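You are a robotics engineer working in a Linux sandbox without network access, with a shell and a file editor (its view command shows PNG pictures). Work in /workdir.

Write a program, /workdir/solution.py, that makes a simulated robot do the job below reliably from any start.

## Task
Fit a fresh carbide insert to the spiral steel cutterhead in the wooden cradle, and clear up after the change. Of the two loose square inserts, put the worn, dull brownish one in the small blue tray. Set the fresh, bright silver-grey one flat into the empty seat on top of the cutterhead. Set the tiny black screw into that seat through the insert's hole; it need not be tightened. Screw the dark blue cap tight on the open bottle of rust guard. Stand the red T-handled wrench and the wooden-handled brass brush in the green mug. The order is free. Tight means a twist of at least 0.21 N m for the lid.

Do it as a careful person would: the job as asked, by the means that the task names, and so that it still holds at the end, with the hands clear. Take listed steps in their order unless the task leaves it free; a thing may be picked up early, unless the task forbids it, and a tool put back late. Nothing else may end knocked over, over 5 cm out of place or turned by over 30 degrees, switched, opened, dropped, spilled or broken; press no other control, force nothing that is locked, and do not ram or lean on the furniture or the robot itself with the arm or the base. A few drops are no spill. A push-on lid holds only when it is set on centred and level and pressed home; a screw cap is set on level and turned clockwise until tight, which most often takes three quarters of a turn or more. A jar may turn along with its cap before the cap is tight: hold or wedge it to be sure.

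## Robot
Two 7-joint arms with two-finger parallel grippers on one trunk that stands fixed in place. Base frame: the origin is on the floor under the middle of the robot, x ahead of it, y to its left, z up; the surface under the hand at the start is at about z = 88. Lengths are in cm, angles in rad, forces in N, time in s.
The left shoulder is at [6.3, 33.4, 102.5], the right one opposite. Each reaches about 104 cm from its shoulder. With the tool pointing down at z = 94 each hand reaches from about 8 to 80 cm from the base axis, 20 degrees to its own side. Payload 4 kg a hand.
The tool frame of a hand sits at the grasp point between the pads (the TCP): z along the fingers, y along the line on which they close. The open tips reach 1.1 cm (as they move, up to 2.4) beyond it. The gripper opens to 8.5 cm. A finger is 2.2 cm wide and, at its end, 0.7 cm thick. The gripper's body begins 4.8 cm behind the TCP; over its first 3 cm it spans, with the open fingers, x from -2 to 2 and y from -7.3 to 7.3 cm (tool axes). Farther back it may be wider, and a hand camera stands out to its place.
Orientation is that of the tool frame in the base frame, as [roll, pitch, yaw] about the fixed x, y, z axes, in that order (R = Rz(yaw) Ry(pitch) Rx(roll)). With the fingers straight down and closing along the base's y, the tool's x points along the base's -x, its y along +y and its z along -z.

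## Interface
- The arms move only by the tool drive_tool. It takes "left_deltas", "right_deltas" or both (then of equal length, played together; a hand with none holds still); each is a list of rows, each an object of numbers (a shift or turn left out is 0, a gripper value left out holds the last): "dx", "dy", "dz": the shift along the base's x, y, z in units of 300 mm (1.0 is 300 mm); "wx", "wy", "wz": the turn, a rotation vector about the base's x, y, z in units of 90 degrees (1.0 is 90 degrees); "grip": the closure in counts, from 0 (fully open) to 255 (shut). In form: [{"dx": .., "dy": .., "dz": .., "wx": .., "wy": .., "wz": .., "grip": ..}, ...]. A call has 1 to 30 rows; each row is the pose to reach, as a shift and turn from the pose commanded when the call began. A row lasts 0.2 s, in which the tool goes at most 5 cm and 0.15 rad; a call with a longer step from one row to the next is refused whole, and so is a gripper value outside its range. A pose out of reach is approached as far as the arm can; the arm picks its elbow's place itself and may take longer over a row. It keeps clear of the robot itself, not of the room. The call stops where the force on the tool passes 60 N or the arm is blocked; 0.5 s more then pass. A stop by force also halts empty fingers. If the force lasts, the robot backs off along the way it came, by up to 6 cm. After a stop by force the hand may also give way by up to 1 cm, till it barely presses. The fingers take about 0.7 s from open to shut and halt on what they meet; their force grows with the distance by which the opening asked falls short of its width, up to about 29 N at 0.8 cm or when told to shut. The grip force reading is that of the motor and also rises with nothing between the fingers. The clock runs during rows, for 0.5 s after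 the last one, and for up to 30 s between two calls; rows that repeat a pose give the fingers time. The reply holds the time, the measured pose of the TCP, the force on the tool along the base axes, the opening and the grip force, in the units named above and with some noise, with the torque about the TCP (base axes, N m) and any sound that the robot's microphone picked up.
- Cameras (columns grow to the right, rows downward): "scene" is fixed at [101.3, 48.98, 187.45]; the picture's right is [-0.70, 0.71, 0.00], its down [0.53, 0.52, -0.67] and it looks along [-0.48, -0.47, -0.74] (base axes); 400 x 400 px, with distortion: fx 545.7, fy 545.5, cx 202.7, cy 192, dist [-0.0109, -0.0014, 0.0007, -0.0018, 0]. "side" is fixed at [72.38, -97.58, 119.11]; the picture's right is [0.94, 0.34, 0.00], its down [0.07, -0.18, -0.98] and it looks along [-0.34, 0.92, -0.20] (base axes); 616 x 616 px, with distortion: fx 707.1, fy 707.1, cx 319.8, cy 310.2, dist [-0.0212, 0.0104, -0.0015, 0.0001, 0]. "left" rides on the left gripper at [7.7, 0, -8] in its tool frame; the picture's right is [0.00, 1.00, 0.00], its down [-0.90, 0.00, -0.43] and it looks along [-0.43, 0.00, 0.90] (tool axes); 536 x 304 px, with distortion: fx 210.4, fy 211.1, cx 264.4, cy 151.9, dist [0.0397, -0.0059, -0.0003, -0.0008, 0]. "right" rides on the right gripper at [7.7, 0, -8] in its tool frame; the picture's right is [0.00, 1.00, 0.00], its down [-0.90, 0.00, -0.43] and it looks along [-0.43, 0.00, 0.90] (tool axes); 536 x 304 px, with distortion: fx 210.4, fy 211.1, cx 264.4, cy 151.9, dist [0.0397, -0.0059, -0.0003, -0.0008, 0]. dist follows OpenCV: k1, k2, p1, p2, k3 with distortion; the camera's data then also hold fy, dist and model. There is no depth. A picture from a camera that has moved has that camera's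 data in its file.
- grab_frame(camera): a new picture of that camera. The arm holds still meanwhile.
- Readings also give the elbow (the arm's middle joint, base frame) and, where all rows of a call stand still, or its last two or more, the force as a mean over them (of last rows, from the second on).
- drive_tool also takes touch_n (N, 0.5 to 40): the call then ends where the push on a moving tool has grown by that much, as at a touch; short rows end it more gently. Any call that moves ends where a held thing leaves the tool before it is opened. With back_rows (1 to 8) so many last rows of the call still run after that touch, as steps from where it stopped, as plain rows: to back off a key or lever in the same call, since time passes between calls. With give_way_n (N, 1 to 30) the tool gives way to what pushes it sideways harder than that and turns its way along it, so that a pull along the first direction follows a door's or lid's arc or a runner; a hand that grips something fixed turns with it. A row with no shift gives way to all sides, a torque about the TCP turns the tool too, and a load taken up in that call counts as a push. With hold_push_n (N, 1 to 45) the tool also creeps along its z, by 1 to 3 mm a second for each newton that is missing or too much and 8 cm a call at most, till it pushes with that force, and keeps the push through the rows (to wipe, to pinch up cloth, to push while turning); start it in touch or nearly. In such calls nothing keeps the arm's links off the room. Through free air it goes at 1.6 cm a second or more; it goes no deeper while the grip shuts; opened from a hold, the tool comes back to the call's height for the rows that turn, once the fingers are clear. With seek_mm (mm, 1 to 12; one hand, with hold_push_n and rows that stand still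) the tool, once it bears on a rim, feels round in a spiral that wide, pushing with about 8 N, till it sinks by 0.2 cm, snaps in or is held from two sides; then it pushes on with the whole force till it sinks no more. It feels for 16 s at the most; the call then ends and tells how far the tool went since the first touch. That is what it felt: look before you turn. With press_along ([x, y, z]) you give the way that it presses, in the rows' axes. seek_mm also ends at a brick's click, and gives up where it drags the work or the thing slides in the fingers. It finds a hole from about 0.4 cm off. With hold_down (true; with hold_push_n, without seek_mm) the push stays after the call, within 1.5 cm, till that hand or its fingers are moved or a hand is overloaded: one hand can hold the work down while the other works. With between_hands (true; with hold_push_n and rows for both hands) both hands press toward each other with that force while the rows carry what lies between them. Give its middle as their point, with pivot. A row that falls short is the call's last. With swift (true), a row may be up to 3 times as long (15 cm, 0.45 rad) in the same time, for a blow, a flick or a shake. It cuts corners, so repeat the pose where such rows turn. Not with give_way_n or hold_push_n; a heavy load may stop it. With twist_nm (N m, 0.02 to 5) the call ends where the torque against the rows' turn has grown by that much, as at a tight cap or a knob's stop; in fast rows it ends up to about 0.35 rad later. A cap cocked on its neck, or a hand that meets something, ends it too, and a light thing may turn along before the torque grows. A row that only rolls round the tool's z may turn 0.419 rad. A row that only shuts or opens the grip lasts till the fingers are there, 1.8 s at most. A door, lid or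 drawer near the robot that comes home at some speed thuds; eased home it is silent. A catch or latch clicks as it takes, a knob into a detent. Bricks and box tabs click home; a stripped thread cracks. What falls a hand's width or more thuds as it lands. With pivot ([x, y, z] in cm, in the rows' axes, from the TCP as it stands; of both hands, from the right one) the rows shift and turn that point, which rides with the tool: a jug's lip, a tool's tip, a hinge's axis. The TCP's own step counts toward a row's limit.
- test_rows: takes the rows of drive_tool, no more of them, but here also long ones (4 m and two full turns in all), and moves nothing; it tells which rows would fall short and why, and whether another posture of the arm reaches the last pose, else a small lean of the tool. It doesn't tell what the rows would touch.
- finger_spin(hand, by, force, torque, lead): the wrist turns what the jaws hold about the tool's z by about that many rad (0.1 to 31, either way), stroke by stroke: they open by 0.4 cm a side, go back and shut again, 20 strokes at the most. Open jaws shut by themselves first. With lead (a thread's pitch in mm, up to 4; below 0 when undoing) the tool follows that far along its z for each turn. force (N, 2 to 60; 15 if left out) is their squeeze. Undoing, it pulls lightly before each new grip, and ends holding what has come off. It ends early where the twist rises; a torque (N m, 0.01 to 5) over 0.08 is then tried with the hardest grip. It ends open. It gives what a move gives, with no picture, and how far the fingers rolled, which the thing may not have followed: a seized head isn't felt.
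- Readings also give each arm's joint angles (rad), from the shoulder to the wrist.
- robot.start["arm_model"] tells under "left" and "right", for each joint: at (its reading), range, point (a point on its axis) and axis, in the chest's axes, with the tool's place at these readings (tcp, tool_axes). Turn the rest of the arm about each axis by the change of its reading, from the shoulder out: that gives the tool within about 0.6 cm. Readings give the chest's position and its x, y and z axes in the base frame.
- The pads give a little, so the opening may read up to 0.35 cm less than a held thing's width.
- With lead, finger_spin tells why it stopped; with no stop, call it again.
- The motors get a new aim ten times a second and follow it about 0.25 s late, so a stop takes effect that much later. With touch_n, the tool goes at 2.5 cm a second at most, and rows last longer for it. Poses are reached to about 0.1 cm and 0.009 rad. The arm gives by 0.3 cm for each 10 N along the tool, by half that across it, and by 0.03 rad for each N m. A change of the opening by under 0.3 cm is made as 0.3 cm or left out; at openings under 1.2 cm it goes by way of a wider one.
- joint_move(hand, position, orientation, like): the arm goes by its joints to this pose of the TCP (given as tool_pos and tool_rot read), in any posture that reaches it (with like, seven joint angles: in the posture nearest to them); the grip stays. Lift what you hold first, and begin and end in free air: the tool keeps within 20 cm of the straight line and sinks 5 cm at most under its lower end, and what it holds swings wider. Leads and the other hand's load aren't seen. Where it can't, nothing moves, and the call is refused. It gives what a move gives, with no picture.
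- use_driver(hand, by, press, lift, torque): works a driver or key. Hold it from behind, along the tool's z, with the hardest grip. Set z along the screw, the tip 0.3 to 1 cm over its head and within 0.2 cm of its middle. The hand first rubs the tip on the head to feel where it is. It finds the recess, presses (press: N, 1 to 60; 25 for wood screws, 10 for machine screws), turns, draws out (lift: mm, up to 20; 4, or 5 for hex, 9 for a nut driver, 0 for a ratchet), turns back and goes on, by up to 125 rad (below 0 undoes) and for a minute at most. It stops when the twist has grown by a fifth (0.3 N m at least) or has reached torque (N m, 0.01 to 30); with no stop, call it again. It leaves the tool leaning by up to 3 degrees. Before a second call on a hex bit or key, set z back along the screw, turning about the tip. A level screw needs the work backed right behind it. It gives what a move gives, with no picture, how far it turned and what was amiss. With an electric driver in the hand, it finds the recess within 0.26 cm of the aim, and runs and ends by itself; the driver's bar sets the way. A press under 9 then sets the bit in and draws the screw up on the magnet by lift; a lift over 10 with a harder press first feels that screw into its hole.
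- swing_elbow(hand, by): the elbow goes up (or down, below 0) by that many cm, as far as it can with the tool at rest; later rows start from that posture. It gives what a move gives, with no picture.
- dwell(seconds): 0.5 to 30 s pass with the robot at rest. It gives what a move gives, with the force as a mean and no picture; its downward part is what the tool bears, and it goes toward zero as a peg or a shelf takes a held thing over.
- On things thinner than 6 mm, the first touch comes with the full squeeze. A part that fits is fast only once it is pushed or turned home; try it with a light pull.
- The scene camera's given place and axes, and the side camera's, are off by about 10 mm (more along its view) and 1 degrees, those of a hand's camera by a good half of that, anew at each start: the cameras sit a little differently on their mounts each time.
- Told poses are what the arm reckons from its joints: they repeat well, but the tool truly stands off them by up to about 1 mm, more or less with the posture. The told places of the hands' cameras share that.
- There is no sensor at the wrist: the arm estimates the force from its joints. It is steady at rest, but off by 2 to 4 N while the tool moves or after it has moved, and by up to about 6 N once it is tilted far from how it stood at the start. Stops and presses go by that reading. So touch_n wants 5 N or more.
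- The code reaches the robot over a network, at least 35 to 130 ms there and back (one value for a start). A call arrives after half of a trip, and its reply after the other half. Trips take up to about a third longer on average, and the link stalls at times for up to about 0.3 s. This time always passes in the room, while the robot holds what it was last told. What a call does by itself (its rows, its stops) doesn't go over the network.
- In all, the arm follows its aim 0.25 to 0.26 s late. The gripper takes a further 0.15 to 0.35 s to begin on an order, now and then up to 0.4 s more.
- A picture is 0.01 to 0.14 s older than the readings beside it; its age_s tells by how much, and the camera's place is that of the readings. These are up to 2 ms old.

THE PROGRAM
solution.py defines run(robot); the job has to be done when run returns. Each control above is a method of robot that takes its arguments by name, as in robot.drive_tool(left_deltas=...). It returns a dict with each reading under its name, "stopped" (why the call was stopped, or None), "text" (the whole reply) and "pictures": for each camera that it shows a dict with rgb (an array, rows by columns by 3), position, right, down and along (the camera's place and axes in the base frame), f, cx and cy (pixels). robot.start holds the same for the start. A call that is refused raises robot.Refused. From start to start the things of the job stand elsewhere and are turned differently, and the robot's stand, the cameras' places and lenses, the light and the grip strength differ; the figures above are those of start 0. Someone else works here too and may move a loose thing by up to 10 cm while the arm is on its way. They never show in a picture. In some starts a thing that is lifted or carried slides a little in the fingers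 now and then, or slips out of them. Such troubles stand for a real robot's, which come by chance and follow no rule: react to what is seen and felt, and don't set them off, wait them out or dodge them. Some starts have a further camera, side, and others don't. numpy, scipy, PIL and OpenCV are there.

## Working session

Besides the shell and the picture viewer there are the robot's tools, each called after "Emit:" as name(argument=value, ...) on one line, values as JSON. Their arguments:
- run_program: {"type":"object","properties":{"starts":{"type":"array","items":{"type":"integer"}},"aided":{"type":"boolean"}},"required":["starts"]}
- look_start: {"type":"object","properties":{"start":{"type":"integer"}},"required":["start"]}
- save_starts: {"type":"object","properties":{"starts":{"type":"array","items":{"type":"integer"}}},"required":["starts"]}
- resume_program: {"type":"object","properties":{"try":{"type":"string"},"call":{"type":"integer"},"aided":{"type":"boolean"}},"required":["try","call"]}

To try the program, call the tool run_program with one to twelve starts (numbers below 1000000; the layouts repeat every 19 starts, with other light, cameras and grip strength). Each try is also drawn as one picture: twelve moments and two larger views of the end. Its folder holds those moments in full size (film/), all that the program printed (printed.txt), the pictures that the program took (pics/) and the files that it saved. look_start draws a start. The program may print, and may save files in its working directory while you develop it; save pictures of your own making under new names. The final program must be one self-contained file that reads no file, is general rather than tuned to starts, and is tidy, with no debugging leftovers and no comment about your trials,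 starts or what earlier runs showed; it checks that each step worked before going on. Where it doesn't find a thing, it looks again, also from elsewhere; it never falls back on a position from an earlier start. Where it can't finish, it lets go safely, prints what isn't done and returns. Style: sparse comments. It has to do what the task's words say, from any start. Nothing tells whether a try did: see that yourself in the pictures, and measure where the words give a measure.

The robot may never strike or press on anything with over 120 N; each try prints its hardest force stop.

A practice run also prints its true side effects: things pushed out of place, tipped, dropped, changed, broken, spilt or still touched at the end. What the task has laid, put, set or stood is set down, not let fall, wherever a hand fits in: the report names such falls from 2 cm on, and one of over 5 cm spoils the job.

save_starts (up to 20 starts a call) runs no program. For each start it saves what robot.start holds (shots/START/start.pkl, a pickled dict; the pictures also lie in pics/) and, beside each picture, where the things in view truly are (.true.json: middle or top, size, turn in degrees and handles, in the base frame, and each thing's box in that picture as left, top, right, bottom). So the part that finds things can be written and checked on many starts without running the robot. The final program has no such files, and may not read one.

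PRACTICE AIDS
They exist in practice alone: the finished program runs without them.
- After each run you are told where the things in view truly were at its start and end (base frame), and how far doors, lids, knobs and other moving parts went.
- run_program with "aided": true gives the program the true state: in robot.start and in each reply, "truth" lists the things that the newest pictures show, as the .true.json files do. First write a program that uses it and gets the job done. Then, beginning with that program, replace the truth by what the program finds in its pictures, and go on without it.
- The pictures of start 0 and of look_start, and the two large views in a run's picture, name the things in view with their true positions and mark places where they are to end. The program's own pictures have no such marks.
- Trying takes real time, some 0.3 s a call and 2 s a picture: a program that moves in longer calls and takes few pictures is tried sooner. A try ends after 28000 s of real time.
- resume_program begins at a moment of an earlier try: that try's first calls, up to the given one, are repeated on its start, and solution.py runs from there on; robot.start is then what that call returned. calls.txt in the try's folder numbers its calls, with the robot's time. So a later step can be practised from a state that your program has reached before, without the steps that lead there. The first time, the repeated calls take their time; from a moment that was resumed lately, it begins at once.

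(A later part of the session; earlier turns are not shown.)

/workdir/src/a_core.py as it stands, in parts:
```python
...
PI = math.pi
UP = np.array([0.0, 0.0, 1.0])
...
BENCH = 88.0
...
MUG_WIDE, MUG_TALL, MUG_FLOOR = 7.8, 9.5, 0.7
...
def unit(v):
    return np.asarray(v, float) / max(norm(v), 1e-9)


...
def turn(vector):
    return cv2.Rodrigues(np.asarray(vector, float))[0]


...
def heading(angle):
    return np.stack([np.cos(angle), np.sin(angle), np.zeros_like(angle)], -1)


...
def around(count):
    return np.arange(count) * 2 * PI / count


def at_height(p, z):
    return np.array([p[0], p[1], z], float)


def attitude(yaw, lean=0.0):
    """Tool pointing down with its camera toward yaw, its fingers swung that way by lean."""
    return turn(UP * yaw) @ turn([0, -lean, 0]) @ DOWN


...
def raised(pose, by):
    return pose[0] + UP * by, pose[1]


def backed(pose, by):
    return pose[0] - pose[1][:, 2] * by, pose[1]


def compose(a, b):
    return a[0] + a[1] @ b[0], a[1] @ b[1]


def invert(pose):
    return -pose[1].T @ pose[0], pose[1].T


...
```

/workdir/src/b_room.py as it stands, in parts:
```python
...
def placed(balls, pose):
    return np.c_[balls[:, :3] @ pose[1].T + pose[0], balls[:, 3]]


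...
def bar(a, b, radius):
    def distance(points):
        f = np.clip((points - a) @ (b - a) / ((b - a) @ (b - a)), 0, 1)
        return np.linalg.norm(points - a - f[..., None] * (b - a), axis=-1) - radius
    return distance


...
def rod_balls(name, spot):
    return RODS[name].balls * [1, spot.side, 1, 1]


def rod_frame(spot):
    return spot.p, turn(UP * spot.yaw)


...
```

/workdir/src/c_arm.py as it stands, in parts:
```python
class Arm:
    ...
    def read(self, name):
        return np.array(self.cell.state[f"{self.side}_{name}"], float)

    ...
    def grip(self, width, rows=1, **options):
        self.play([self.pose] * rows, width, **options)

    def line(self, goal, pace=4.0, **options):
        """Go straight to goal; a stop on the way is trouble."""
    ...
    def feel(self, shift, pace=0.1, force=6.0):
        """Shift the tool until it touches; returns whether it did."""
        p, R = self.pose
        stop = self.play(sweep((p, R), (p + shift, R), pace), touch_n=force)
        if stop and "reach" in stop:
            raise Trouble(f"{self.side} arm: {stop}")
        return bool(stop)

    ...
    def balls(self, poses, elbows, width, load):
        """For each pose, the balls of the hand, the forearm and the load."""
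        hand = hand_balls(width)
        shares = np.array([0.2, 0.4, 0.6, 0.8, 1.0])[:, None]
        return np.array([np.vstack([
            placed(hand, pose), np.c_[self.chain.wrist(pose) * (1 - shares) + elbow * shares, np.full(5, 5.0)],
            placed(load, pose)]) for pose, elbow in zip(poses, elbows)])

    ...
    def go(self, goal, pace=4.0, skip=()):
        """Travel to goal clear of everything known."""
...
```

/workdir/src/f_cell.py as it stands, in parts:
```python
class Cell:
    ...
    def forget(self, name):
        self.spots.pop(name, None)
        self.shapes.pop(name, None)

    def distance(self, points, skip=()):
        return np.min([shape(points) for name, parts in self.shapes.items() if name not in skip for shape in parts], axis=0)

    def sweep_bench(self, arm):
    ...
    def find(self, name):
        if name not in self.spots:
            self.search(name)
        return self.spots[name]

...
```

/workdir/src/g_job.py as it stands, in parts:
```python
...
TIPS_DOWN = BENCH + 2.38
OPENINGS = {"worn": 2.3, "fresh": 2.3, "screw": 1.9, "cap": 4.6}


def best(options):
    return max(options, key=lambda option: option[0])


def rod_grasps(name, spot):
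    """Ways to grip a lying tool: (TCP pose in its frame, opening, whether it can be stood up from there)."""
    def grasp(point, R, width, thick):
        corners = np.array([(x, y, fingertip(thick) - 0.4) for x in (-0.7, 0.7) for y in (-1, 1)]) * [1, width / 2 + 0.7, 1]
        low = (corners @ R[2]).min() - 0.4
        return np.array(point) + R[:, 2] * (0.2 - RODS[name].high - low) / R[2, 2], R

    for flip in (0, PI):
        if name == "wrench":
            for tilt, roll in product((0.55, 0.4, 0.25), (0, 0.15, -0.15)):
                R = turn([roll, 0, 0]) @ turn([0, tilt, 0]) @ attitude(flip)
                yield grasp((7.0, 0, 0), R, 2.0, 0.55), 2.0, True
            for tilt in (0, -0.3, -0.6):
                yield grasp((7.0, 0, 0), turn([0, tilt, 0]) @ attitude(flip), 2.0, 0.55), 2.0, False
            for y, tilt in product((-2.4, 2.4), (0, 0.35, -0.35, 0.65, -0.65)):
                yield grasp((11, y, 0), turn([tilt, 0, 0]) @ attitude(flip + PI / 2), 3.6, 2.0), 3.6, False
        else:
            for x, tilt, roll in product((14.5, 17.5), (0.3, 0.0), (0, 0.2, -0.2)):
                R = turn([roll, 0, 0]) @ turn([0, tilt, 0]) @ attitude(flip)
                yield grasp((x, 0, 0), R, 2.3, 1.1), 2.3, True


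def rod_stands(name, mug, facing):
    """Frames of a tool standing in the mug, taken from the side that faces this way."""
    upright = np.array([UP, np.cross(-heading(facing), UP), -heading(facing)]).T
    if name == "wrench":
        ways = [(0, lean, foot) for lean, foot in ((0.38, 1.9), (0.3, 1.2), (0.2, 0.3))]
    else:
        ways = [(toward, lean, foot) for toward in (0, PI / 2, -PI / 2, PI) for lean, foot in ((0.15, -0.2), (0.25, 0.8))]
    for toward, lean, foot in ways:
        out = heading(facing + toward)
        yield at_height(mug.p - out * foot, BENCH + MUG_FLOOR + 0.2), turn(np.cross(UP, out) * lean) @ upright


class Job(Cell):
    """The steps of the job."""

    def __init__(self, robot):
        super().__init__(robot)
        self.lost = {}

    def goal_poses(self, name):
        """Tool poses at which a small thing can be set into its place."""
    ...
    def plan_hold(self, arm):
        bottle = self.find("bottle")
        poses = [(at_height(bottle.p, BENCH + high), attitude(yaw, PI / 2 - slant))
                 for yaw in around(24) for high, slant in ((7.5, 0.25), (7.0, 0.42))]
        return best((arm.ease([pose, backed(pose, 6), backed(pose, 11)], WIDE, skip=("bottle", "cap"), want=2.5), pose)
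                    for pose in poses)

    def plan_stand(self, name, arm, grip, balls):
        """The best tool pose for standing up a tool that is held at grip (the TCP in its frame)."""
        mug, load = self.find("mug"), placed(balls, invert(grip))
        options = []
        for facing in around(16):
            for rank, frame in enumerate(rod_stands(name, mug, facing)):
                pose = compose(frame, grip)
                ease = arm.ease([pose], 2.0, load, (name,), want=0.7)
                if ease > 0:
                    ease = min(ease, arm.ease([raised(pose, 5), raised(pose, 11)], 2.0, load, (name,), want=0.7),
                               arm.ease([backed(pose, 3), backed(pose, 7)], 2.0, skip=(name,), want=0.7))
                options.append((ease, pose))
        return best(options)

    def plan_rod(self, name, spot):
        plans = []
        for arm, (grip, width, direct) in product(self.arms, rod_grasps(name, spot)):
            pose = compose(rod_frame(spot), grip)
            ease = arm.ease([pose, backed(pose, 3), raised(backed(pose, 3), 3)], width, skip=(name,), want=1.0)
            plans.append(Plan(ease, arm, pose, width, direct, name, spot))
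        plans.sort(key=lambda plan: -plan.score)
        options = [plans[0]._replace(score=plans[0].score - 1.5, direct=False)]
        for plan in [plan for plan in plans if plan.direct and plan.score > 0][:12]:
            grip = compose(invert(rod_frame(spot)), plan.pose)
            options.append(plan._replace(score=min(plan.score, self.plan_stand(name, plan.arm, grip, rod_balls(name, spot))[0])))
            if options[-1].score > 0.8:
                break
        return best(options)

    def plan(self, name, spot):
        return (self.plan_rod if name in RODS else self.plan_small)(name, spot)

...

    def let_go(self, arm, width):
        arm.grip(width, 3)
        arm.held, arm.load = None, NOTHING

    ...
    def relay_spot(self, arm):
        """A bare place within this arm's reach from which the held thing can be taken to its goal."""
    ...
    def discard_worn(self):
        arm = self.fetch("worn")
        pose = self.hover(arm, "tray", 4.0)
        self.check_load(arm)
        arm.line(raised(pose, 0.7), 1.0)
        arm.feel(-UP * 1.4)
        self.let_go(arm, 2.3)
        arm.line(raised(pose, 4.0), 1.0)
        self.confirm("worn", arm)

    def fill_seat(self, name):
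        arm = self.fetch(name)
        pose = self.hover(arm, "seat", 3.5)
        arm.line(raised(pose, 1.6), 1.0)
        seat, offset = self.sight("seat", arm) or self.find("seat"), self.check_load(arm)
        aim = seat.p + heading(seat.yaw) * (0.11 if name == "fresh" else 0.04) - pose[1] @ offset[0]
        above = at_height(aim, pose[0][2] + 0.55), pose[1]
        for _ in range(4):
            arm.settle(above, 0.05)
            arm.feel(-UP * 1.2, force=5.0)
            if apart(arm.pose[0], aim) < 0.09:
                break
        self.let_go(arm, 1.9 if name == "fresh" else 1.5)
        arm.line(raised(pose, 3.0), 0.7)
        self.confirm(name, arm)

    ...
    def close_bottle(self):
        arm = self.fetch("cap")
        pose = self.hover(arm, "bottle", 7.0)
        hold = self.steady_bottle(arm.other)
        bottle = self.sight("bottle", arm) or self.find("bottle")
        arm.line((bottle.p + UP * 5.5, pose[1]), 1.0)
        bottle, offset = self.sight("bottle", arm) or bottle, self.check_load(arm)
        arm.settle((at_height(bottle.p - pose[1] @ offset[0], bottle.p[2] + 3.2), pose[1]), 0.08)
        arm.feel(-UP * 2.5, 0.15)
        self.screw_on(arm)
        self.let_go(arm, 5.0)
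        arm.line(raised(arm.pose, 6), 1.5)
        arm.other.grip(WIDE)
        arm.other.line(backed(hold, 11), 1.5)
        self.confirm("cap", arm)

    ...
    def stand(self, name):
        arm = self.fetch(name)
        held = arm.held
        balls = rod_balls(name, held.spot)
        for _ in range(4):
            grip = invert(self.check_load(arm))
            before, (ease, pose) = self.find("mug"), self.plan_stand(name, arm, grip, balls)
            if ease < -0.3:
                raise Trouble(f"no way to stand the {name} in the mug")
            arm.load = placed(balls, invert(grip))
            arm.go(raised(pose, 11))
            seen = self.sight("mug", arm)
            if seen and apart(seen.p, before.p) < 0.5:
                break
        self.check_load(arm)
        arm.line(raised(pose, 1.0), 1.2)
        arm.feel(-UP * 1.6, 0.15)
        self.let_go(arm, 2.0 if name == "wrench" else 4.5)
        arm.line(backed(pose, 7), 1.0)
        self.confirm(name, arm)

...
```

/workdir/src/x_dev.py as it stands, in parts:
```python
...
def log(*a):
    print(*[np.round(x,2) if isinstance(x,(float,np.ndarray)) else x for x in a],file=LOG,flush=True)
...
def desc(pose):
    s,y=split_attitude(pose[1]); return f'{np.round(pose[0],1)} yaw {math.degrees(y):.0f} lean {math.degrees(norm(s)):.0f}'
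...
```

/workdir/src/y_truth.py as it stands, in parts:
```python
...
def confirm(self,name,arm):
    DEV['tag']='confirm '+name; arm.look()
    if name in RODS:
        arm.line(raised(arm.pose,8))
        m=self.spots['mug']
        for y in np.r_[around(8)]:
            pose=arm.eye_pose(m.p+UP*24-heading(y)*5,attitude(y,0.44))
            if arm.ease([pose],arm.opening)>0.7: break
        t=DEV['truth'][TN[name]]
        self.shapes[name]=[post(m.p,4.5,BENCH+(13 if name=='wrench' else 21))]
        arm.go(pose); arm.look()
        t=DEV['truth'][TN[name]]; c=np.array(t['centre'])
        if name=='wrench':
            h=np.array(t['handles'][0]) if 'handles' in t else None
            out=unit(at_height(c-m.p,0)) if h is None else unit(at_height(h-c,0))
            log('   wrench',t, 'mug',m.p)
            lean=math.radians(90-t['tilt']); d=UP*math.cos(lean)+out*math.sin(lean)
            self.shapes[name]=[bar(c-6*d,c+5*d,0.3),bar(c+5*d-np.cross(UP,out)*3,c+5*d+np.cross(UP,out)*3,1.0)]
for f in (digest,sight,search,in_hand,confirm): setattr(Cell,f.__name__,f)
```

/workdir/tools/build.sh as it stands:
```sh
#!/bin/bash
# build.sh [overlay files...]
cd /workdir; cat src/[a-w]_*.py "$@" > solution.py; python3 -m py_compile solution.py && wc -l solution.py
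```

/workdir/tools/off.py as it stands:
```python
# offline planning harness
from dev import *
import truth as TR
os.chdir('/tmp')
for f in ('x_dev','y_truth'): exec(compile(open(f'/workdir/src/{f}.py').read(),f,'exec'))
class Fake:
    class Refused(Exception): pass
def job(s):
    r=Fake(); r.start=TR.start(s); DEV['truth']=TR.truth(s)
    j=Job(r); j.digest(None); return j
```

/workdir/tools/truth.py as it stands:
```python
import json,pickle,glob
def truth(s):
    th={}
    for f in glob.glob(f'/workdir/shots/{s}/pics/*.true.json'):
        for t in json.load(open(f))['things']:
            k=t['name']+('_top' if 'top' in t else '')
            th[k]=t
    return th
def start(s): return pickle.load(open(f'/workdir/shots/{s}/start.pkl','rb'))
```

```bash
cd /workdir; python3 - <<'E'
p='/workdir/src/g_job.py'; s=open(p).read()
a=s.index("def rod_stands("); b=s.index("class Job(")
s=s[:a]+s[b:]
s=s.replace("""            for tilt, roll in product((0.55, 0.4, 0.25), (0, 0.15, -0.15)):
                R = turn([roll, 0, 0]) @ turn([0, tilt, 0]) @ attitude(flip)
                yield grasp((7.0, 0, 0), R, 2.0, 0.55), 2.0, True
""","""            for (x, tilt), roll in product(((7.5, 0.65), (7.8, 0.52)), (0, 0.15, -0.15)):
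                R = turn([roll, 0, 0]) @ turn([0, tilt, 0]) @ attitude(flip)
                yield grasp((x, 0, 0), R, 2.0, 0.55), 2.0, True
""")
a=s.index("    def plan_stand("); b=s.index("    def plan_rod(")
s=s[:a]+'''    def stands(self, name, balls, facing):
        """Frames for a tool standing in the mug, held by a hand that points along facing."""
        floor = at_height(self.find("mug").p, BENCH + MUG_FLOOR + 0.3)
        upright = np.array([UP, np.cross(-heading(facing), UP), -heading(facing)]).T

        def leaning(out, lean, foot):
            return foot, turn(np.cross(UP, out) * lean) @ upright

        def room(frame):
            passing = placed(balls, frame)[None] + np.outer(np.arange(0, 13, 1.5), [0, 0, 1, 0])[:, None]
            return (self.distance(passing[..., :3], only=("mug", "wrench")) - passing[..., 3]).min()

        if name == "wrench":
            return [leaning(heading(facing), lean, floor + heading(facing) * out) for lean, out in ((0.2, 0.1), (0.3, -0.8))]
        head = upright @ [0, (balls[:, 1].max() + balls[:, 1].min()) / 2, 0]
        frames = [leaning(out, 0.06, floor + out * far - head) for out in heading(around(12)) for far in (0.4, 0.9, 1.4)]
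        return [max(frames, key=room)]

    def plan_stand(self, name, arm, grip, balls):
        """The best tool pose for standing up a tool that is held at grip (the TCP in its frame)."""
        load, width, skip = placed(balls, invert(grip)), RELEASES[name], (name,)
        options = []
        for facing in around(16):
            for frame in self.stands(name, balls, facing):
                pose = compose(frame, grip)
                ease = arm.ease([pose, raised(pose, 4), raised(pose, 8), raised(pose, 12)], width, load, skip, want=0.6)
                if ease > -1:
                    ease = min(ease, arm.ease([backed(pose, 1.5), backed(pose, 3), backed(pose, 7)], width, skip=skip, want=0.6))
                options.append((ease, pose))
        return best(options)

'''+s[b:]
s=s.replace('''"cap": 4.6}
''','''"cap": 4.6}
RELEASES = {"worn": 2.3, "fresh": 1.9, "screw": 1.5, "cap": 5.0, "wrench": 1.4, "brush": 4.5}
''')
s=s.replace("self.let_go(arm, 2.0 if name == \"wrench\" else 4.5)","self.let_go(arm)").replace("self.let_go(arm, 2.3)","self.let_go(arm)").replace("self.let_go(arm, 1.9 if name == \"fresh\" else 1.5)","self.let_go(arm)").replace("self.let_go(arm, 5.0)","self.let_go(arm)")
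s=s.replace("""    def let_go(self, arm, width):
        arm.grip(width, 3)""","""    def let_go(self, arm, width=None):
        arm.grip(width or RELEASES[arm.held.name], 3)""")
s=s.replace("""        arm.line(raised(pose, 1.0), 1.2)
        arm.feel(-UP * 1.6, 0.15)
""","""        arm.feel(raised(pose, -0.9)[0] - arm.pose[0], 0.45)
""").replace("arm.go(raised(pose, 11))","arm.go(raised(pose, 12))")
open(p,'w').write(s)
p='/workdir/src/f_cell.py'; s=open(p).read()
s=s.replace("""    def distance(self, points, skip=()):
        return np.min([shape(points) for name, parts in self.shapes.items() if name not in skip for shape in parts], axis=0)
""","""    def distance(self, points, skip=(), only=None):
        names = [name for name in self.shapes if name not in skip and (only is None or name in only)]
        return np.min([shape(points) for name in names for shape in self.shapes[name]], axis=0)
""")
open(p,'w').write(s)
p='/workdir/src/y_truth.py'; s=open(p).read()
s=s.replace("bar(c+5*d-np.cross(UP,out)*3,c+5*d+np.cross(UP,out)*3,1.0)]","bar(c+5*d-np.cross(UP,out)*3.2,c+5*d+np.cross(UP,out)*3.2,1.0)]").replace("out=unit(at_height(c-m.p,0)) if h is None else unit(at_height(h-c,0))","out=heading(math.radians(t['yaw'])-PI/2)")
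open(p,'w').write(s)
E
cat > tools/t5.py <<'E'
from off import *
for s in range(19):
    j=job(s); o=[]
    t=time.time()
    for n in ('cap','worn','fresh','screw','wrench','brush'):
        p=j.plan(n,j.spots[n])
        o.append('%s %s %5.2f%s'%(n,p.arm.side[0],p.score,' ' if p.direct else 'R'))
        if n=='cap': e,h=j.plan_hold(p.arm.other); o.append('hold %5.2f'%e)
        if not p.direct:
            p.arm.held=p; j.forget(n)
            try: sp=j.relay_spot(p.arm); o.append('(%d %d %d)'%(sp.p[0],sp.p[1],math.degrees(sp.yaw)))
            except Trouble: o.append('NORELAY')
            p.arm.held=None
        j.forget(n)
        if n=='wrench':
            m=j.spots['mug'].p; out=heading(1.0); d=UP*math.cos(.5)+out*math.sin(.5); f=at_height(m-out*1.8,88.7)
            j.shapes[n]=[bar(f,f+11*d,0.3),bar(f+11*d-np.cross(UP,out)*3.2,f+11*d+np.cross(UP,out)*3.2,1)]
    print(s,' | '.join(o),'%.0fs'%(time.time()-t),flush=True)
E
cd tools; python3 t5.py
```

```text
0 cap r  0.86  | hold  0.79 | worn r  1.55  | fresh r  1.53  | screw r  1.53  | wrench r  1.03  | brush l  0.03  1s
1 cap r  0.99  | hold  0.79 | worn l  1.55  | fresh l  1.56  | screw r  1.28  | wrench r  0.80  | brush l  0.35  1s
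2 cap r  0.93  | hold  0.77 | worn r  0.60  | fresh l  1.56  | screw l  1.51  | wrench l -0.45R | (69 -6 90) | brush l  0.02  3s
3 cap r  0.86  | hold  0.79 | worn r  1.39  | fresh r  1.49  | screw l  1.55  | wrench r  1.05  | brush l  0.05  1s
4 cap r  0.34  | hold  0.78 | worn r  0.84  | fresh r  1.24  | screw r  1.25  | wrench r  0.89  | brush l  0.35  1s
5 cap r  0.79  | hold  0.79 | worn r  1.55  | fresh r  1.55  | screw r  1.19  | wrench r -0.45R | (69 -30 90) | brush l  0.05  3s
6 cap r  0.99  | hold  0.78 | worn l  0.38  | fresh l  1.40  | screw l  1.56  | wrench r  1.05  | brush l  0.05  1s
7 cap l  1.26  | hold  0.77 | worn r  1.55  | fresh l  1.54  | screw r  1.15  | wrench r -0.45R | (69 -12 90) | brush l  0.02  3s
8 cap r  0.33  | hold  0.77 | worn r  0.68  | fresh r  1.54  | screw l  1.06  | wrench r  1.03  | brush l -0.11  1s
9 cap r  0.86  | hold  0.79 | worn l -0.58  | fresh l  1.07  | screw l  1.55  | wrench r -0.45R | (66 -21 135) | brush l  0.06  3s
10 cap r  0.33  | hold  0.77 | worn r -0.10  | fresh r  0.67  | screw r  1.54  | wrench r  1.04  | brush l  0.21  1s
11 cap r  0.34  | hold  0.79 | worn r  1.56  | fresh l  1.56  | screw l  1.56  | wrench r  1.04  | brush l  0.06  1s
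12 cap r  0.99  | hold  0.79 | worn r  1.01  | fresh l  1.55  | screw l  1.55  | wrench r  1.05  | brush l  0.00  1s
13 cap r  0.86  | hold  0.79 | worn r  1.54  | fresh l  1.56  | screw l  1.55  | wrench r -0.45R | (69 -21 90) | brush l  0.05  3s
14 cap r  0.86  | hold  0.79 | worn l  0.79  | fresh r  1.23  | screw l  1.56  | wrench r  0.54  | brush l  0.05  1s
15 cap r  0.99  | hold  0.79 | worn l  1.12  | fresh l  1.56  | screw l  1.56  | wrench r -0.45R | (63 -18 90) | brush l  0.35  3s
16 cap r  0.86  | hold  0.79 | worn l  1.52  | fresh l  1.55  | screw l  1.56  | wrench l  0.99  | brush l  0.02  1s
17 cap r  1.30  | hold  0.79 | worn r  1.57  | fresh r -1.12R | (42 -24 -131) | screw l  1.33  | wrench r -0.46R | (69 -24 90) | brush l  0.05  3s
18 cap l  1.22  | hold  0.77 | worn r  1.08  | fresh l  1.56  | screw l  0.63  | wrench r -0.45R | (63 -18 90) | brush l -0.12  3s
```

```bash
cd /workdir; sed -i '/np.array(\[14,0,0.\])/d' src/y_truth.py; cat > tools/t6.py <<'E'
from off import *
for s in (0,4,8,18):
    j=job(s); name='brush'; spot=j.spots[name]
    m=j.spots['mug'].p; out=heading(1.0); d=UP*math.cos(.5)+out*math.sin(.5); f=at_height(m-out*1.8,88.7)
    j.shapes['wrench']=[bar(f,f+11*d,0.3),bar(f+11*d-np.cross(UP,out)*3.2,f+11*d+np.cross(UP,out)*3.2,1)]
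    L=[]
    for arm,(grip,width,direct) in product(j.arms,rod_grasps(name,spot)):
        pose=compose(rod_frame(spot),grip)
        e=arm.ease([pose, backed(pose, 3), raised(backed(pose, 3), 3)], width, skip=(name,), want=1.0)
        L.append((e,arm.side,np.round(grip[0],1),desc(pose),arm,grip))
    L.sort(key=lambda l:-l[0])
    for l in L[:5]: print(s,'%.2f'%l[0],l[1:4],'%.2f'%j.plan_stand(name,l[4],l[5],rod_balls(name,spot))[0])
E
cd tools; python3 t6.py
```

```text
0 0.77 ('left', array([17.5, -0.4,  2. ]), '[60.4 14.4 90.9] yaw -87 lean 11') 0.02
0 0.77 ('left', array([17.5, -0.4,  2. ]), '[60.4 14.4 90.9] yaw 93 lean 11') 0.01
0 0.74 ('left', array([15.2, -0.4,  2.1]), '[60.5 12.  91. ] yaw -85 lean 21') 0.03
0 0.74 ('left', array([15.2, -0.4,  2.1]), '[60.5 12.  91. ] yaw 95 lean 21') 0.02
0 0.67 ('left', array([14.5, -0.4,  2. ]), '[60.5 11.4 90.9] yaw -87 lean 11') 0.02
4 0.90 ('left', array([14.5, -0.4,  2. ]), '[55.5 21.4 90.9] yaw -87 lean 11') 0.29
4 0.90 ('left', array([14.5, -0.4,  2. ]), '[55.5 21.4 90.9] yaw 93 lean 11') 0.15
4 0.78 ('left', array([17.5, -0.4,  2. ]), '[55.4 24.4 90.9] yaw -87 lean 11') 0.16
4 0.78 ('left', array([17.5, -0.4,  2. ]), '[55.4 24.4 90.9] yaw 93 lean 11') 0.16
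4 0.74 ('left', array([15.2, -0.4,  2.1]), '[55.5 22.  91. ] yaw -85 lean 21') 0.35
8 0.90 ('left', array([14.5, -0.4,  2. ]), '[55.5 11.4 90.9] yaw -87 lean 11') 0.11
8 0.90 ('left', array([14.5, -0.4,  2. ]), '[55.5 11.4 90.9] yaw 93 lean 11') 0.01
8 0.78 ('left', array([17.5, -0.4,  2. ]), '[55.4 14.4 90.9] yaw -87 lean 11') 0.12
8 0.78 ('left', array([17.5, -0.4,  2. ]), '[55.4 14.4 90.9] yaw 93 lean 11') -0.13
8 0.74 ('left', array([15.2, -0.4,  2.1]), '[55.5 12.  91. ] yaw -85 lean 21') 0.20
18 0.80 ('left', array([14.5, -0.4,  2. ]), '[60.5 16.4 90.9] yaw -87 lean 11') -0.12
18 0.80 ('left', array([14.5, -0.4,  2. ]), '[60.5 16.4 90.9] yaw 93 lean 11') -0.20
18 0.78 ('left', array([17.5, -0.4,  2. ]), '[60.4 19.4 90.9] yaw -87 lean 11') -0.13
18 0.78 ('left', array([17.5, -0.4,  2. ]), '[60.4 19.4 90.9] yaw 93 lean 11') -0.13
18 0.74 ('left', array([15.2, -0.4,  2.1]), '[60.5 17.  91. ] yaw -85 lean 21') -0.12
```

```bash
cd /workdir; sed -i 's/bar(c-6\*d,c+5\*d,0.3)/bar(c-6*d,c+5*d,0.0)/' src/y_truth.py; tools/build.sh src/x_dev.py src/y_truth.py
cat > tools/lg.sh <<'E'
#!/bin/bash
# lg.sh RUN : short logs
for d in /workdir/runs/$1*; do echo "## $(basename $d)"; grep -E "${2:-TROUBLE|moved|result|REFUSED|route merit|Error|left the tool|finger_spin|relay|search|reach|^end|passed|blocked}" $d/log.txt | sed "s/'centre': //; s/'foot_top_z'/z/; s/'//g" | cut -c1-${3:-170}; done
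E
chmod +x tools/lg.sh
```

```text
1139 solution.py
```

Emit:
run_program(starts=[1,2,3,4,5,6], aided=true)

```text
start 1: the program ran to its end; ended at 320 s after 162 calls; force stops 0; side effects: none; picture: runs/019_start1/film.png
truly, at the start (base frame, cm): worn carbide insert middle [28.7, -27.8, 88.1], turned 154.0 degrees; insert tray middle [34.5, -3.0, 88.8], turned 115.0 degrees; carbide insert middle [29.6, -10.8, 88.1], turned 68.0 degrees; top insert seat top [52.9, 12.0, 95.2], turned -108.0 degrees; insert screw middle [28.8, 25.2, 88.4], turned -129.0 degrees; rust guard bottle middle [44.6, -24.7, 96.1], turned -12.0 degrees; star wrench middle [80.0, -13.2, 88.9], turned -78.0 degrees; mug top [38.2, 44.1, 88.7], turned 47.0 degrees; brass brush middle [61.1, 11.9, 88.9], turned -87.0 degrees; helical cutterhead middle [52.9, 13.0, 92.3], turned -90.0 degrees; cutterhead cradle middle [52.9, 12.0, 90.3], turned -90.0 degrees; lid middle [30.0, -20.0, 88.8], turned -90.0 degrees; mug middle [39.4, 45.4, 92.7], turned 47.0 degrees; waterstone middle [52.4, 41.0, 89.8], turned -90.0 degrees; polishing block middle [53.4, -21.0, 89.6], turned -5.0 degrees; bench dog middle [68.4, 17.0, 89.1], turned -10.0 degrees
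truly, at the end (base frame, cm): worn carbide insert middle [34.5, -3.1, 88.5], turned -155.0 degrees; insert tray middle [34.5, -3.0, 88.8], turned 115.0 degrees; carbide insert middle [52.9, 12.0, 95.4], turned 162.0 degrees; top insert seat top [52.9, 12.0, 95.2], turned -108.0 degrees; rust guard bottle middle [44.6, -24.7, 96.1], turned -12.0 degrees; star wrench middle [38.5, 44.5, 94.9], turned 134.0 degrees; mug top [38.2, 44.1, 88.7], turned 47.0 degrees; brass brush middle [61.1, 11.9, 88.9], turned -87.0 degrees; lid middle [44.6, -24.7, 103.8], turned -64.0 degrees; mug middle [39.4, 45.4, 92.7], turned 47.0 degrees; sanding block middle [53.4, -50.0, 89.5], turned -5.0 degrees; wax tin lid middle [45.4, -60.0, 91.6], turned -90.0 degrees; walnut panel middle [55.9, -34.0, 88.9], turned -90.0 degrees; pine board middle [41.4, 79.0, 89.4], turned -90.0 degrees; beech blank middle [32.4, -58.0, 90.0], turned -85.0 degrees; wax tin middle [45.4, -60.0, 89.9], turned -90.0 degrees
the right arm finds no way there
ds no way there

During handling of the above exception, another exception occurred:

Traceback (most recent call last):
  File "solution.py", line 1066, in run
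    try: _run(robot)
         ~~~~^^^^^^^
  File "solution.py", line 983, in run
    left = Job(robot).work()
  File "solution.py", line 976, in work
    self.recover()
    ~~~~~~~~~~~~^^
  File "solution.py", line 959, in recover
    arm.line(backed(arm.pose, 5), 1.5)
    ~~~~~~~~^^^^^^^^^^^^^^^^^^^^^^^^^^
  File "solution.py", line 362, in line
    raise Trouble(f"{self.side} arm: {stop}")
<run_path>.Trouble: right arm: out of reach

start 2: the program ran to its end; ended at 365 s after 202 calls; force stops 0; side effects: none; picture: runs/019_start2/film.png
truly, at the start (base frame, cm): worn carbide insert middle [31.0, 19.6, 88.1], turned 140.0 degrees; insert tray middle [52.1, -3.2, 88.8], turned 179.0 degrees; carbide insert middle [39.9, -11.5, 88.1], turned 64.0 degrees; top insert seat top [52.9, 22.0, 95.2], turned -108.0 degrees; insert screw middle [50.4, 2.4, 88.4], turned 20.0 degrees; rust guard bottle middle [26.3, -17.6, 96.1], turned -30.0 degrees; star wrench middle [78.1, -0.1, 88.9], turned 164.0 degrees; mug top [32.8, 12.2, 88.7], turned -179.0 degrees; brass brush middle [61.1, 21.9, 88.9], turned -87.0 degrees; mug middle [31.0, 12.2, 92.7], turned -179.0 degrees; lid middle [30.0, -10.0, 88.8], turned -90.0 degrees; polishing block middle [53.4, -11.0, 89.6], turned -5.0 degrees; helical cutterhead middle [52.9, 23.0, 92.3], turned -90.0 degrees; walnut panel middle [55.9, -24.0, 88.9], turned -90.0 degrees; cutterhead cradle middle [52.9, 22.0, 90.3], turned -90.0 degrees; sanding block middle [53.4, -40.0, 89.5], turned -5.0 degrees
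truly, at the end (base frame, cm): worn carbide insert middle [52.1, -3.2, 88.5], turned 179.0 degrees; insert tray middle [52.1, -3.2, 88.8], turned 179.0 degrees; carbide insert middle [53.0, 22.0, 95.4], turned 71.0 degrees; top insert seat top [52.9, 22.0, 95.2], turned -108.0 degrees; insert screw middle [52.9, 22.0, 95.6], turned 4.0 degrees; rust guard bottle middle [26.3, -17.6, 96.1], turned -30.0 degrees; star wrench middle [33.9, 12.7, 94.3], turned 137.0 degrees; mug top [32.8, 12.2, 88.7], turned -179.0 degrees; brass brush middle [32.1, 13.4, 98.7], turned -18.0 degrees; beech blank middle [32.4, -48.0, 90.0], turned -85.0 degrees; wax tin lid middle [45.4, -50.0, 91.6], turned -90.0 degrees; wax tin middle [45.4, -50.0, 89.9], turned -90.0 degrees; wooden mallet middle [44.4, -66.0, 91.0], turned 2.0 degrees; waterstone middle [52.4, 51.0, 89.8], turned -90.0 degrees; beeswax puck middle [56.4, -52.0, 89.1], turned -90.0 degrees; lid middle [26.3, -17.6, 103.9], turned -112.0 degrees
all done

start 3: the program ran to its end; ended at 419 s after 223 calls; force stops 0; side effects: none; picture: runs/019_start3/film.png
truly, at the start (base frame, cm): worn carbide insert middle [37.2, -33.9, 88.1], turned -165.0 degrees; insert tray middle [48.5, -15.0, 88.8], turned -1.0 degrees; carbide insert middle [46.1, -25.9, 88.1], turned 54.0 degrees; top insert seat top [52.9, 7.0, 95.2], turned -108.0 degrees; insert screw middle [44.0, 15.2, 88.4], turned 19.0 degrees; rust guard bottle middle [37.3, -47.3, 96.1], turned -96.0 degrees; star wrench middle [76.0, -16.7, 88.9], turned -111.0 degrees; mug top [34.3, 27.4, 88.7], turned -98.0 degrees; brass brush middle [61.1, 6.9, 88.9], turned -87.0 degrees; helical cutterhead middle [52.9, 8.0, 92.3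], turned -90.0 degrees; lid middle [30.0, -25.0, 88.8], turned -90.0 degrees; polishing block middle [53.4, -26.0, 89.6], turned -5.0 degrees; cutterhead cradle middle [52.9, 7.0, 90.3], turned -90.0 degrees; mug middle [34.1, 25.6, 92.7], turned -98.0 degrees; walnut panel middle [55.9, -39.0, 88.9], turned -90.0 degrees; bench dog middle [68.4, 11.9, 89.1], turned -10.0 degrees
truly, at the end (base frame, cm): worn carbide insert middle [48.4, -15.1, 88.5], turned 179.0 degrees; insert tray middle [48.5, -15.0, 88.8], turned -1.0 degrees; carbide insert middle [53.0, 7.0, 95.4], turned 162.0 degrees; top insert seat top [52.9, 7.0, 95.2], turned -108.0 degrees; insert screw middle [52.9, 7.0, 95.6], turned 71.0 degrees; rust guard bottle middle [37.4, -47.3, 96.1], turned -96.0 degrees; star wrench middle [35.4, 27.4, 94.3], turned 112.0 degrees; mug top [34.3, 27.4, 88.7], turned -98.0 degrees; brass brush middle [34.3, 28.8, 98.7], turned 141.0 degrees; lid middle [37.4, -47.3, 103.9], turned 0.0 degrees; beech blank middle [32.4, -63.0, 90.0], turned -85.0 degrees; wax tin lid middle [45.4, -65.0, 91.6], turned -90.0 degrees; wax tin middle [45.4, -65.0, 89.9], turned -90.0 degrees; sanding block middle [53.4, -55.0, 89.5], turned -5.0 degrees; mug middle [34.1, 25.6, 92.7], turned -98.0 degrees; beeswax puck middle [56.4, -67.0, 89.1], turned -90.0 degrees
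the fresh slipped out
all done

start 4: the program ran to its end; ended at 318 s after 159 calls; force stops 0; side effects: none; picture: runs/019_start4/film.png
truly, at the start (base frame, cm): worn carbide insert middle [33.7, 5.4, 88.1], turned 66.0 degrees; insert tray middle [24.9, 3.7, 88.8], turned -116.0 degrees; carbide insert middle [40.5, -26.4, 88.1], turned -25.0 degrees; top insert seat top [47.9, 17.0, 95.2], turned -108.0 degrees; insert screw middle [32.3, 20.2, 88.4], turned 158.0 degrees; rust guard bottle middle [22.4, -30.3, 96.1], turned 144.0 degrees; star wrench middle [70.5, -6.0, 88.9], turned -12.0 degrees; mug top [30.0, 48.2, 88.7], turned 65.0 degrees; brass brush middle [56.1, 16.9, 88.9], turned -87.0 degrees; helical cutterhead middle [47.9, 18.0, 92.3], turned -90.0 degrees; lid middle [25.0, -15.0, 88.8], turned -90.0 degrees; polishing block middle [48.4, -16.0, 89.6], turned -5.0 degrees; cutterhead cradle middle [47.9, 17.0, 90.3], turned -90.0 degrees; walnut panel middle [50.9, -29.0, 88.9], turned -90.0 degrees; bench dog middle [63.4, 21.9, 89.1], turned -10.0 degrees; bench dog middle [64.2, 5.9, 89.1], turned 5.0 degrees
truly, at the end (base frame, cm): worn carbide insert middle [25.0, 3.7, 88.5], turned -71.0 degrees; insert tray middle [24.9, 3.7, 88.8], turned -116.0 degrees; carbide insert middle [48.0, 17.0, 95.4], turned -108.0 degrees; top insert seat top [48.0, 17.0, 95.2], turned -108.0 degrees; insert screw middle [48.0, 17.0, 95.6], turned -114.0 degrees; rust guard bottle middle [22.4, -30.3, 96.1], turned 144.0 degrees; star wrench middle [30.7, 48.5, 94.9], turned 165.0 degrees; brass brush middle [56.1, 16.9, 88.9], turned -87.0 degrees; mug middle [30.8, 49.8, 92.7], turned 65.0 degrees; lid middle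 [22.4, -30.3, 103.8], turned -160.0 degrees; wax tin lid middle [40.4, -55.0, 91.6], turned -90.0 degrees; sanding block middle [48.4, -45.0, 89.5], turned -5.0 degrees; waterstone middle [47.4, 46.0, 89.8], turned -90.0 degrees; wax tin middle [40.4, -55.0, 89.9], turned -90.0 degrees; walnut panel middle [50.9, -29.0, 88.9], turned -90.0 degrees; beech blank middle [27.4, -53.0, 90.0], turned -85.0 degrees
the right arm finds no way there
ds no way there

During handling of the above exception, another exception occurred:

Traceback (most recent call last):
  File "solution.py", line 1066, in run
    try: _run(robot)
         ~~~~^^^^^^^
  File "solution.py", line 983, in run
    left = Job(robot).work()
  File "solution.py", line 976, in work
    self.recover()
    ~~~~~~~~~~~~^^
  File "solution.py", line 959, in recover
    arm.line(backed(arm.pose, 5), 1.5)
    ~~~~~~~~^^^^^^^^^^^^^^^^^^^^^^^^^^
  File "solution.py", line 362, in line
    raise Trouble(f"{self.side} arm: {stop}")
<run_path>.Trouble: right arm: out of reach

start 5: the program ran to its end; ended at 65 s after 34 calls; force stops 0; side effects: none; picture: runs/019_start5/film.png
truly, at the start (base frame, cm): worn carbide insert middle [41.7, -23.2, 88.1], turned 82.0 degrees; insert tray middle [43.5, -13.9, 88.8], turned -86.0 degrees; carbide insert middle [58.0, -17.4, 88.1], turned 152.0 degrees; top insert seat top [52.9, 2.0, 95.2], turned -108.0 degrees; insert screw middle [34.3, -30.5, 88.4], turned 27.0 degrees; rust guard bottle middle [33.7, -40.1, 96.1], turned 55.0 degrees; star wrench middle [72.7, -23.3, 88.9], turned 159.0 degrees; mug top [28.2, 32.4, 88.7], turned -11.0 degrees; brass brush middle [61.1, 1.9, 88.9], turned -87.0 degrees; helical cutterhead middle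 [52.9, 3.0, 92.3], turned -90.0 degrees; lid middle [30.0, -30.0, 88.8], turned -90.0 degrees; cutterhead cradle middle [52.9, 2.0, 90.3], turned -90.0 degrees; polishing block middle [53.4, -31.0, 89.6], turned -5.0 degrees; walnut panel middle [55.9, -44.0, 88.9], turned -90.0 degrees; mug middle [30.0, 32.1, 92.7], turned -11.0 degrees
truly, at the end (base frame, cm): worn carbide insert middle [41.7, -23.2, 88.1], turned 82.0 degrees; insert tray middle [43.5, -13.9, 88.8], turned -86.0 degrees; carbide insert middle [58.0, -17.4, 88.1], turned 152.0 degrees; top insert seat top [52.9, 2.0, 95.2], turned -108.0 degrees; insert screw middle [34.3, -30.5, 88.4], turned 27.0 degrees; rust guard bottle middle [33.7, -40.1, 96.1], turned 55.0 degrees; star wrench middle [72.7, -23.3, 88.9], turned 159.0 degrees; mug top [28.2, 32.4, 88.7], turned -11.0 degrees; brass brush middle [61.1, 1.9, 88.9], turned -87.0 degrees; helical cutterhead middle [52.9, 3.0, 92.3], turned -90.0 degrees; cutterhead cradle middle [52.9, 2.0, 90.3], turned -90.0 degrees; bench dog middle [68.4, 6.9, 89.1], turned -10.0 degrees; bench dog middle [69.2, -9.1, 89.1], turned 5.0 degrees; pine board middle [41.5, 69.0, 89.4], turned -90.0 degrees; waterstone middle [52.4, 31.0, 89.8], turned -90.0 degrees; polishing block middle [53.4, -31.0, 89.6], turned -5.0 degrees
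truly, parts that move: walnut peg slides from 0 (shut) to 20 (open) mm: 0 at the start, 0 to 0 on the way, 0 at the end
:
  File "solution.py", line 1066, in run
    try: _run(robot)
         ~~~~^^^^^^^
  File "solution.py", line 983, in run
    left = Job(robot).work()
  File "solution.py", line 965, in work
    self.survey()
    ~~~~~~~~~~~^^
  File "solution.py", line 608, in survey
    self.digest({arm: self.sweep_bench(arm) for arm in self.arms[::-1]})
    ~~~~~~~~~~~^^^^^^^^^^^^^^^^^^^^^^^^^^^^^^^^^^^^^^^^^^^^^^^^^^^^^^^^^
  File "solution.py", line 1094, in digest
    half=np.array(t['size'][:2])/2 if t['tilt']<45 else np.array([3.3,3.3])
                                      ~^^^^^^^^
KeyError: 'tilt'

start 6: the program ran to its end; ended at 104 s after 57 calls; force stops 0; side effects: none; picture: runs/019_start6/film.png
truly, at the start (base frame, cm): worn carbide insert middle [39.3, -25.0, 88.1], turned -77.0 degrees; insert tray middle [37.5, -1.6, 88.8], turned -176.0 degrees; carbide insert middle [38.4, -9.9, 88.1], turned 54.0 degrees; top insert seat top [52.9, 12.0, 95.2], turned -108.0 degrees; insert screw middle [44.9, 1.2, 88.4], turned -106.0 degrees; rust guard bottle middle [43.2, -18.6, 96.1], turned 169.0 degrees; star wrench middle [68.8, -8.9, 88.9], turned -93.0 degrees; mug top [31.4, 28.2, 88.7], turned -21.0 degrees; brass brush middle [61.1, 11.9, 88.9], turned -87.0 degrees; lid middle [30.0, -20.0, 88.8], turned -90.0 degrees; helical cutterhead middle [52.9, 13.0, 92.3], turned -90.0 degrees; mug middle [33.1, 27.5, 92.7], turned -21.0 degrees; cutterhead cradle middle [52.9, 12.0, 90.3], turned -90.0 degrees; polishing block middle [53.4, -21.0, 89.6], turned -5.0 degrees; walnut panel middle [55.9, -34.0, 88.9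], turned -90.0 degrees; bench dog middle [68.4, 16.9, 89.1], turned -10.0 degrees
truly, at the end (base frame, cm): worn carbide insert middle [39.3, -25.0, 88.1], turned -77.0 degrees; insert tray middle [37.5, -1.6, 88.8], turned -176.0 degrees; carbide insert middle [38.4, -9.9, 88.1], turned 54.0 degrees; top insert seat top [52.9, 12.0, 95.2], turned -108.0 degrees; insert screw middle [44.9, 1.2, 88.4], turned -106.0 degrees; rust guard bottle middle [43.2, -18.6, 96.1], turned 169.0 degrees; star wrench middle [68.8, -8.9, 88.9], turned -93.0 degrees; mug top [31.4, 28.2, 88.7], turned -21.0 degrees; brass brush middle [61.1, 11.9, 88.9], turned -87.0 degrees; lid middle [29.9, -20.3, 88.8], turned -90.0 degrees; polishing block middle [53.4, -21.0, 89.6], turned -5.0 degrees; walnut panel middle [55.9, -34.0, 88.9], turned -90.0 degrees; waterstone middle [52.4, 41.0, 89.8], turned -90.0 degrees; mug middle [33.1, 27.5, 92.7], turned -21.0 degrees; helical cutterhead middle [52.9, 13.0, 92.3], turned -90.0 degrees; cutterhead cradle middle [52.9, 12.0, 90.3], turned -90.0 degrees
the left arm finds no way there
nds no way there

During handling of the above exception, another exception occurred:

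Traceback (most recent call last):
  File "solution.py", line 1066, in run
    try: _run(robot)
         ~~~~^^^^^^^
  File "solution.py", line 983, in run
    left = Job(robot).work()
  File "solution.py", line 976, in work
    self.recover()
    ~~~~~~~~~~~~^^
  File "solution.py", line 959, in recover
    arm.line(backed(arm.pose, 5), 1.5)
    ~~~~~~~~^^^^^^^^^^^^^^^^^^^^^^^^^^
  File "solution.py", line 362, in line
    raise Trouble(f"{self.side} arm: {stop}")
<run_path>.Trouble: left arm: out of reach
```

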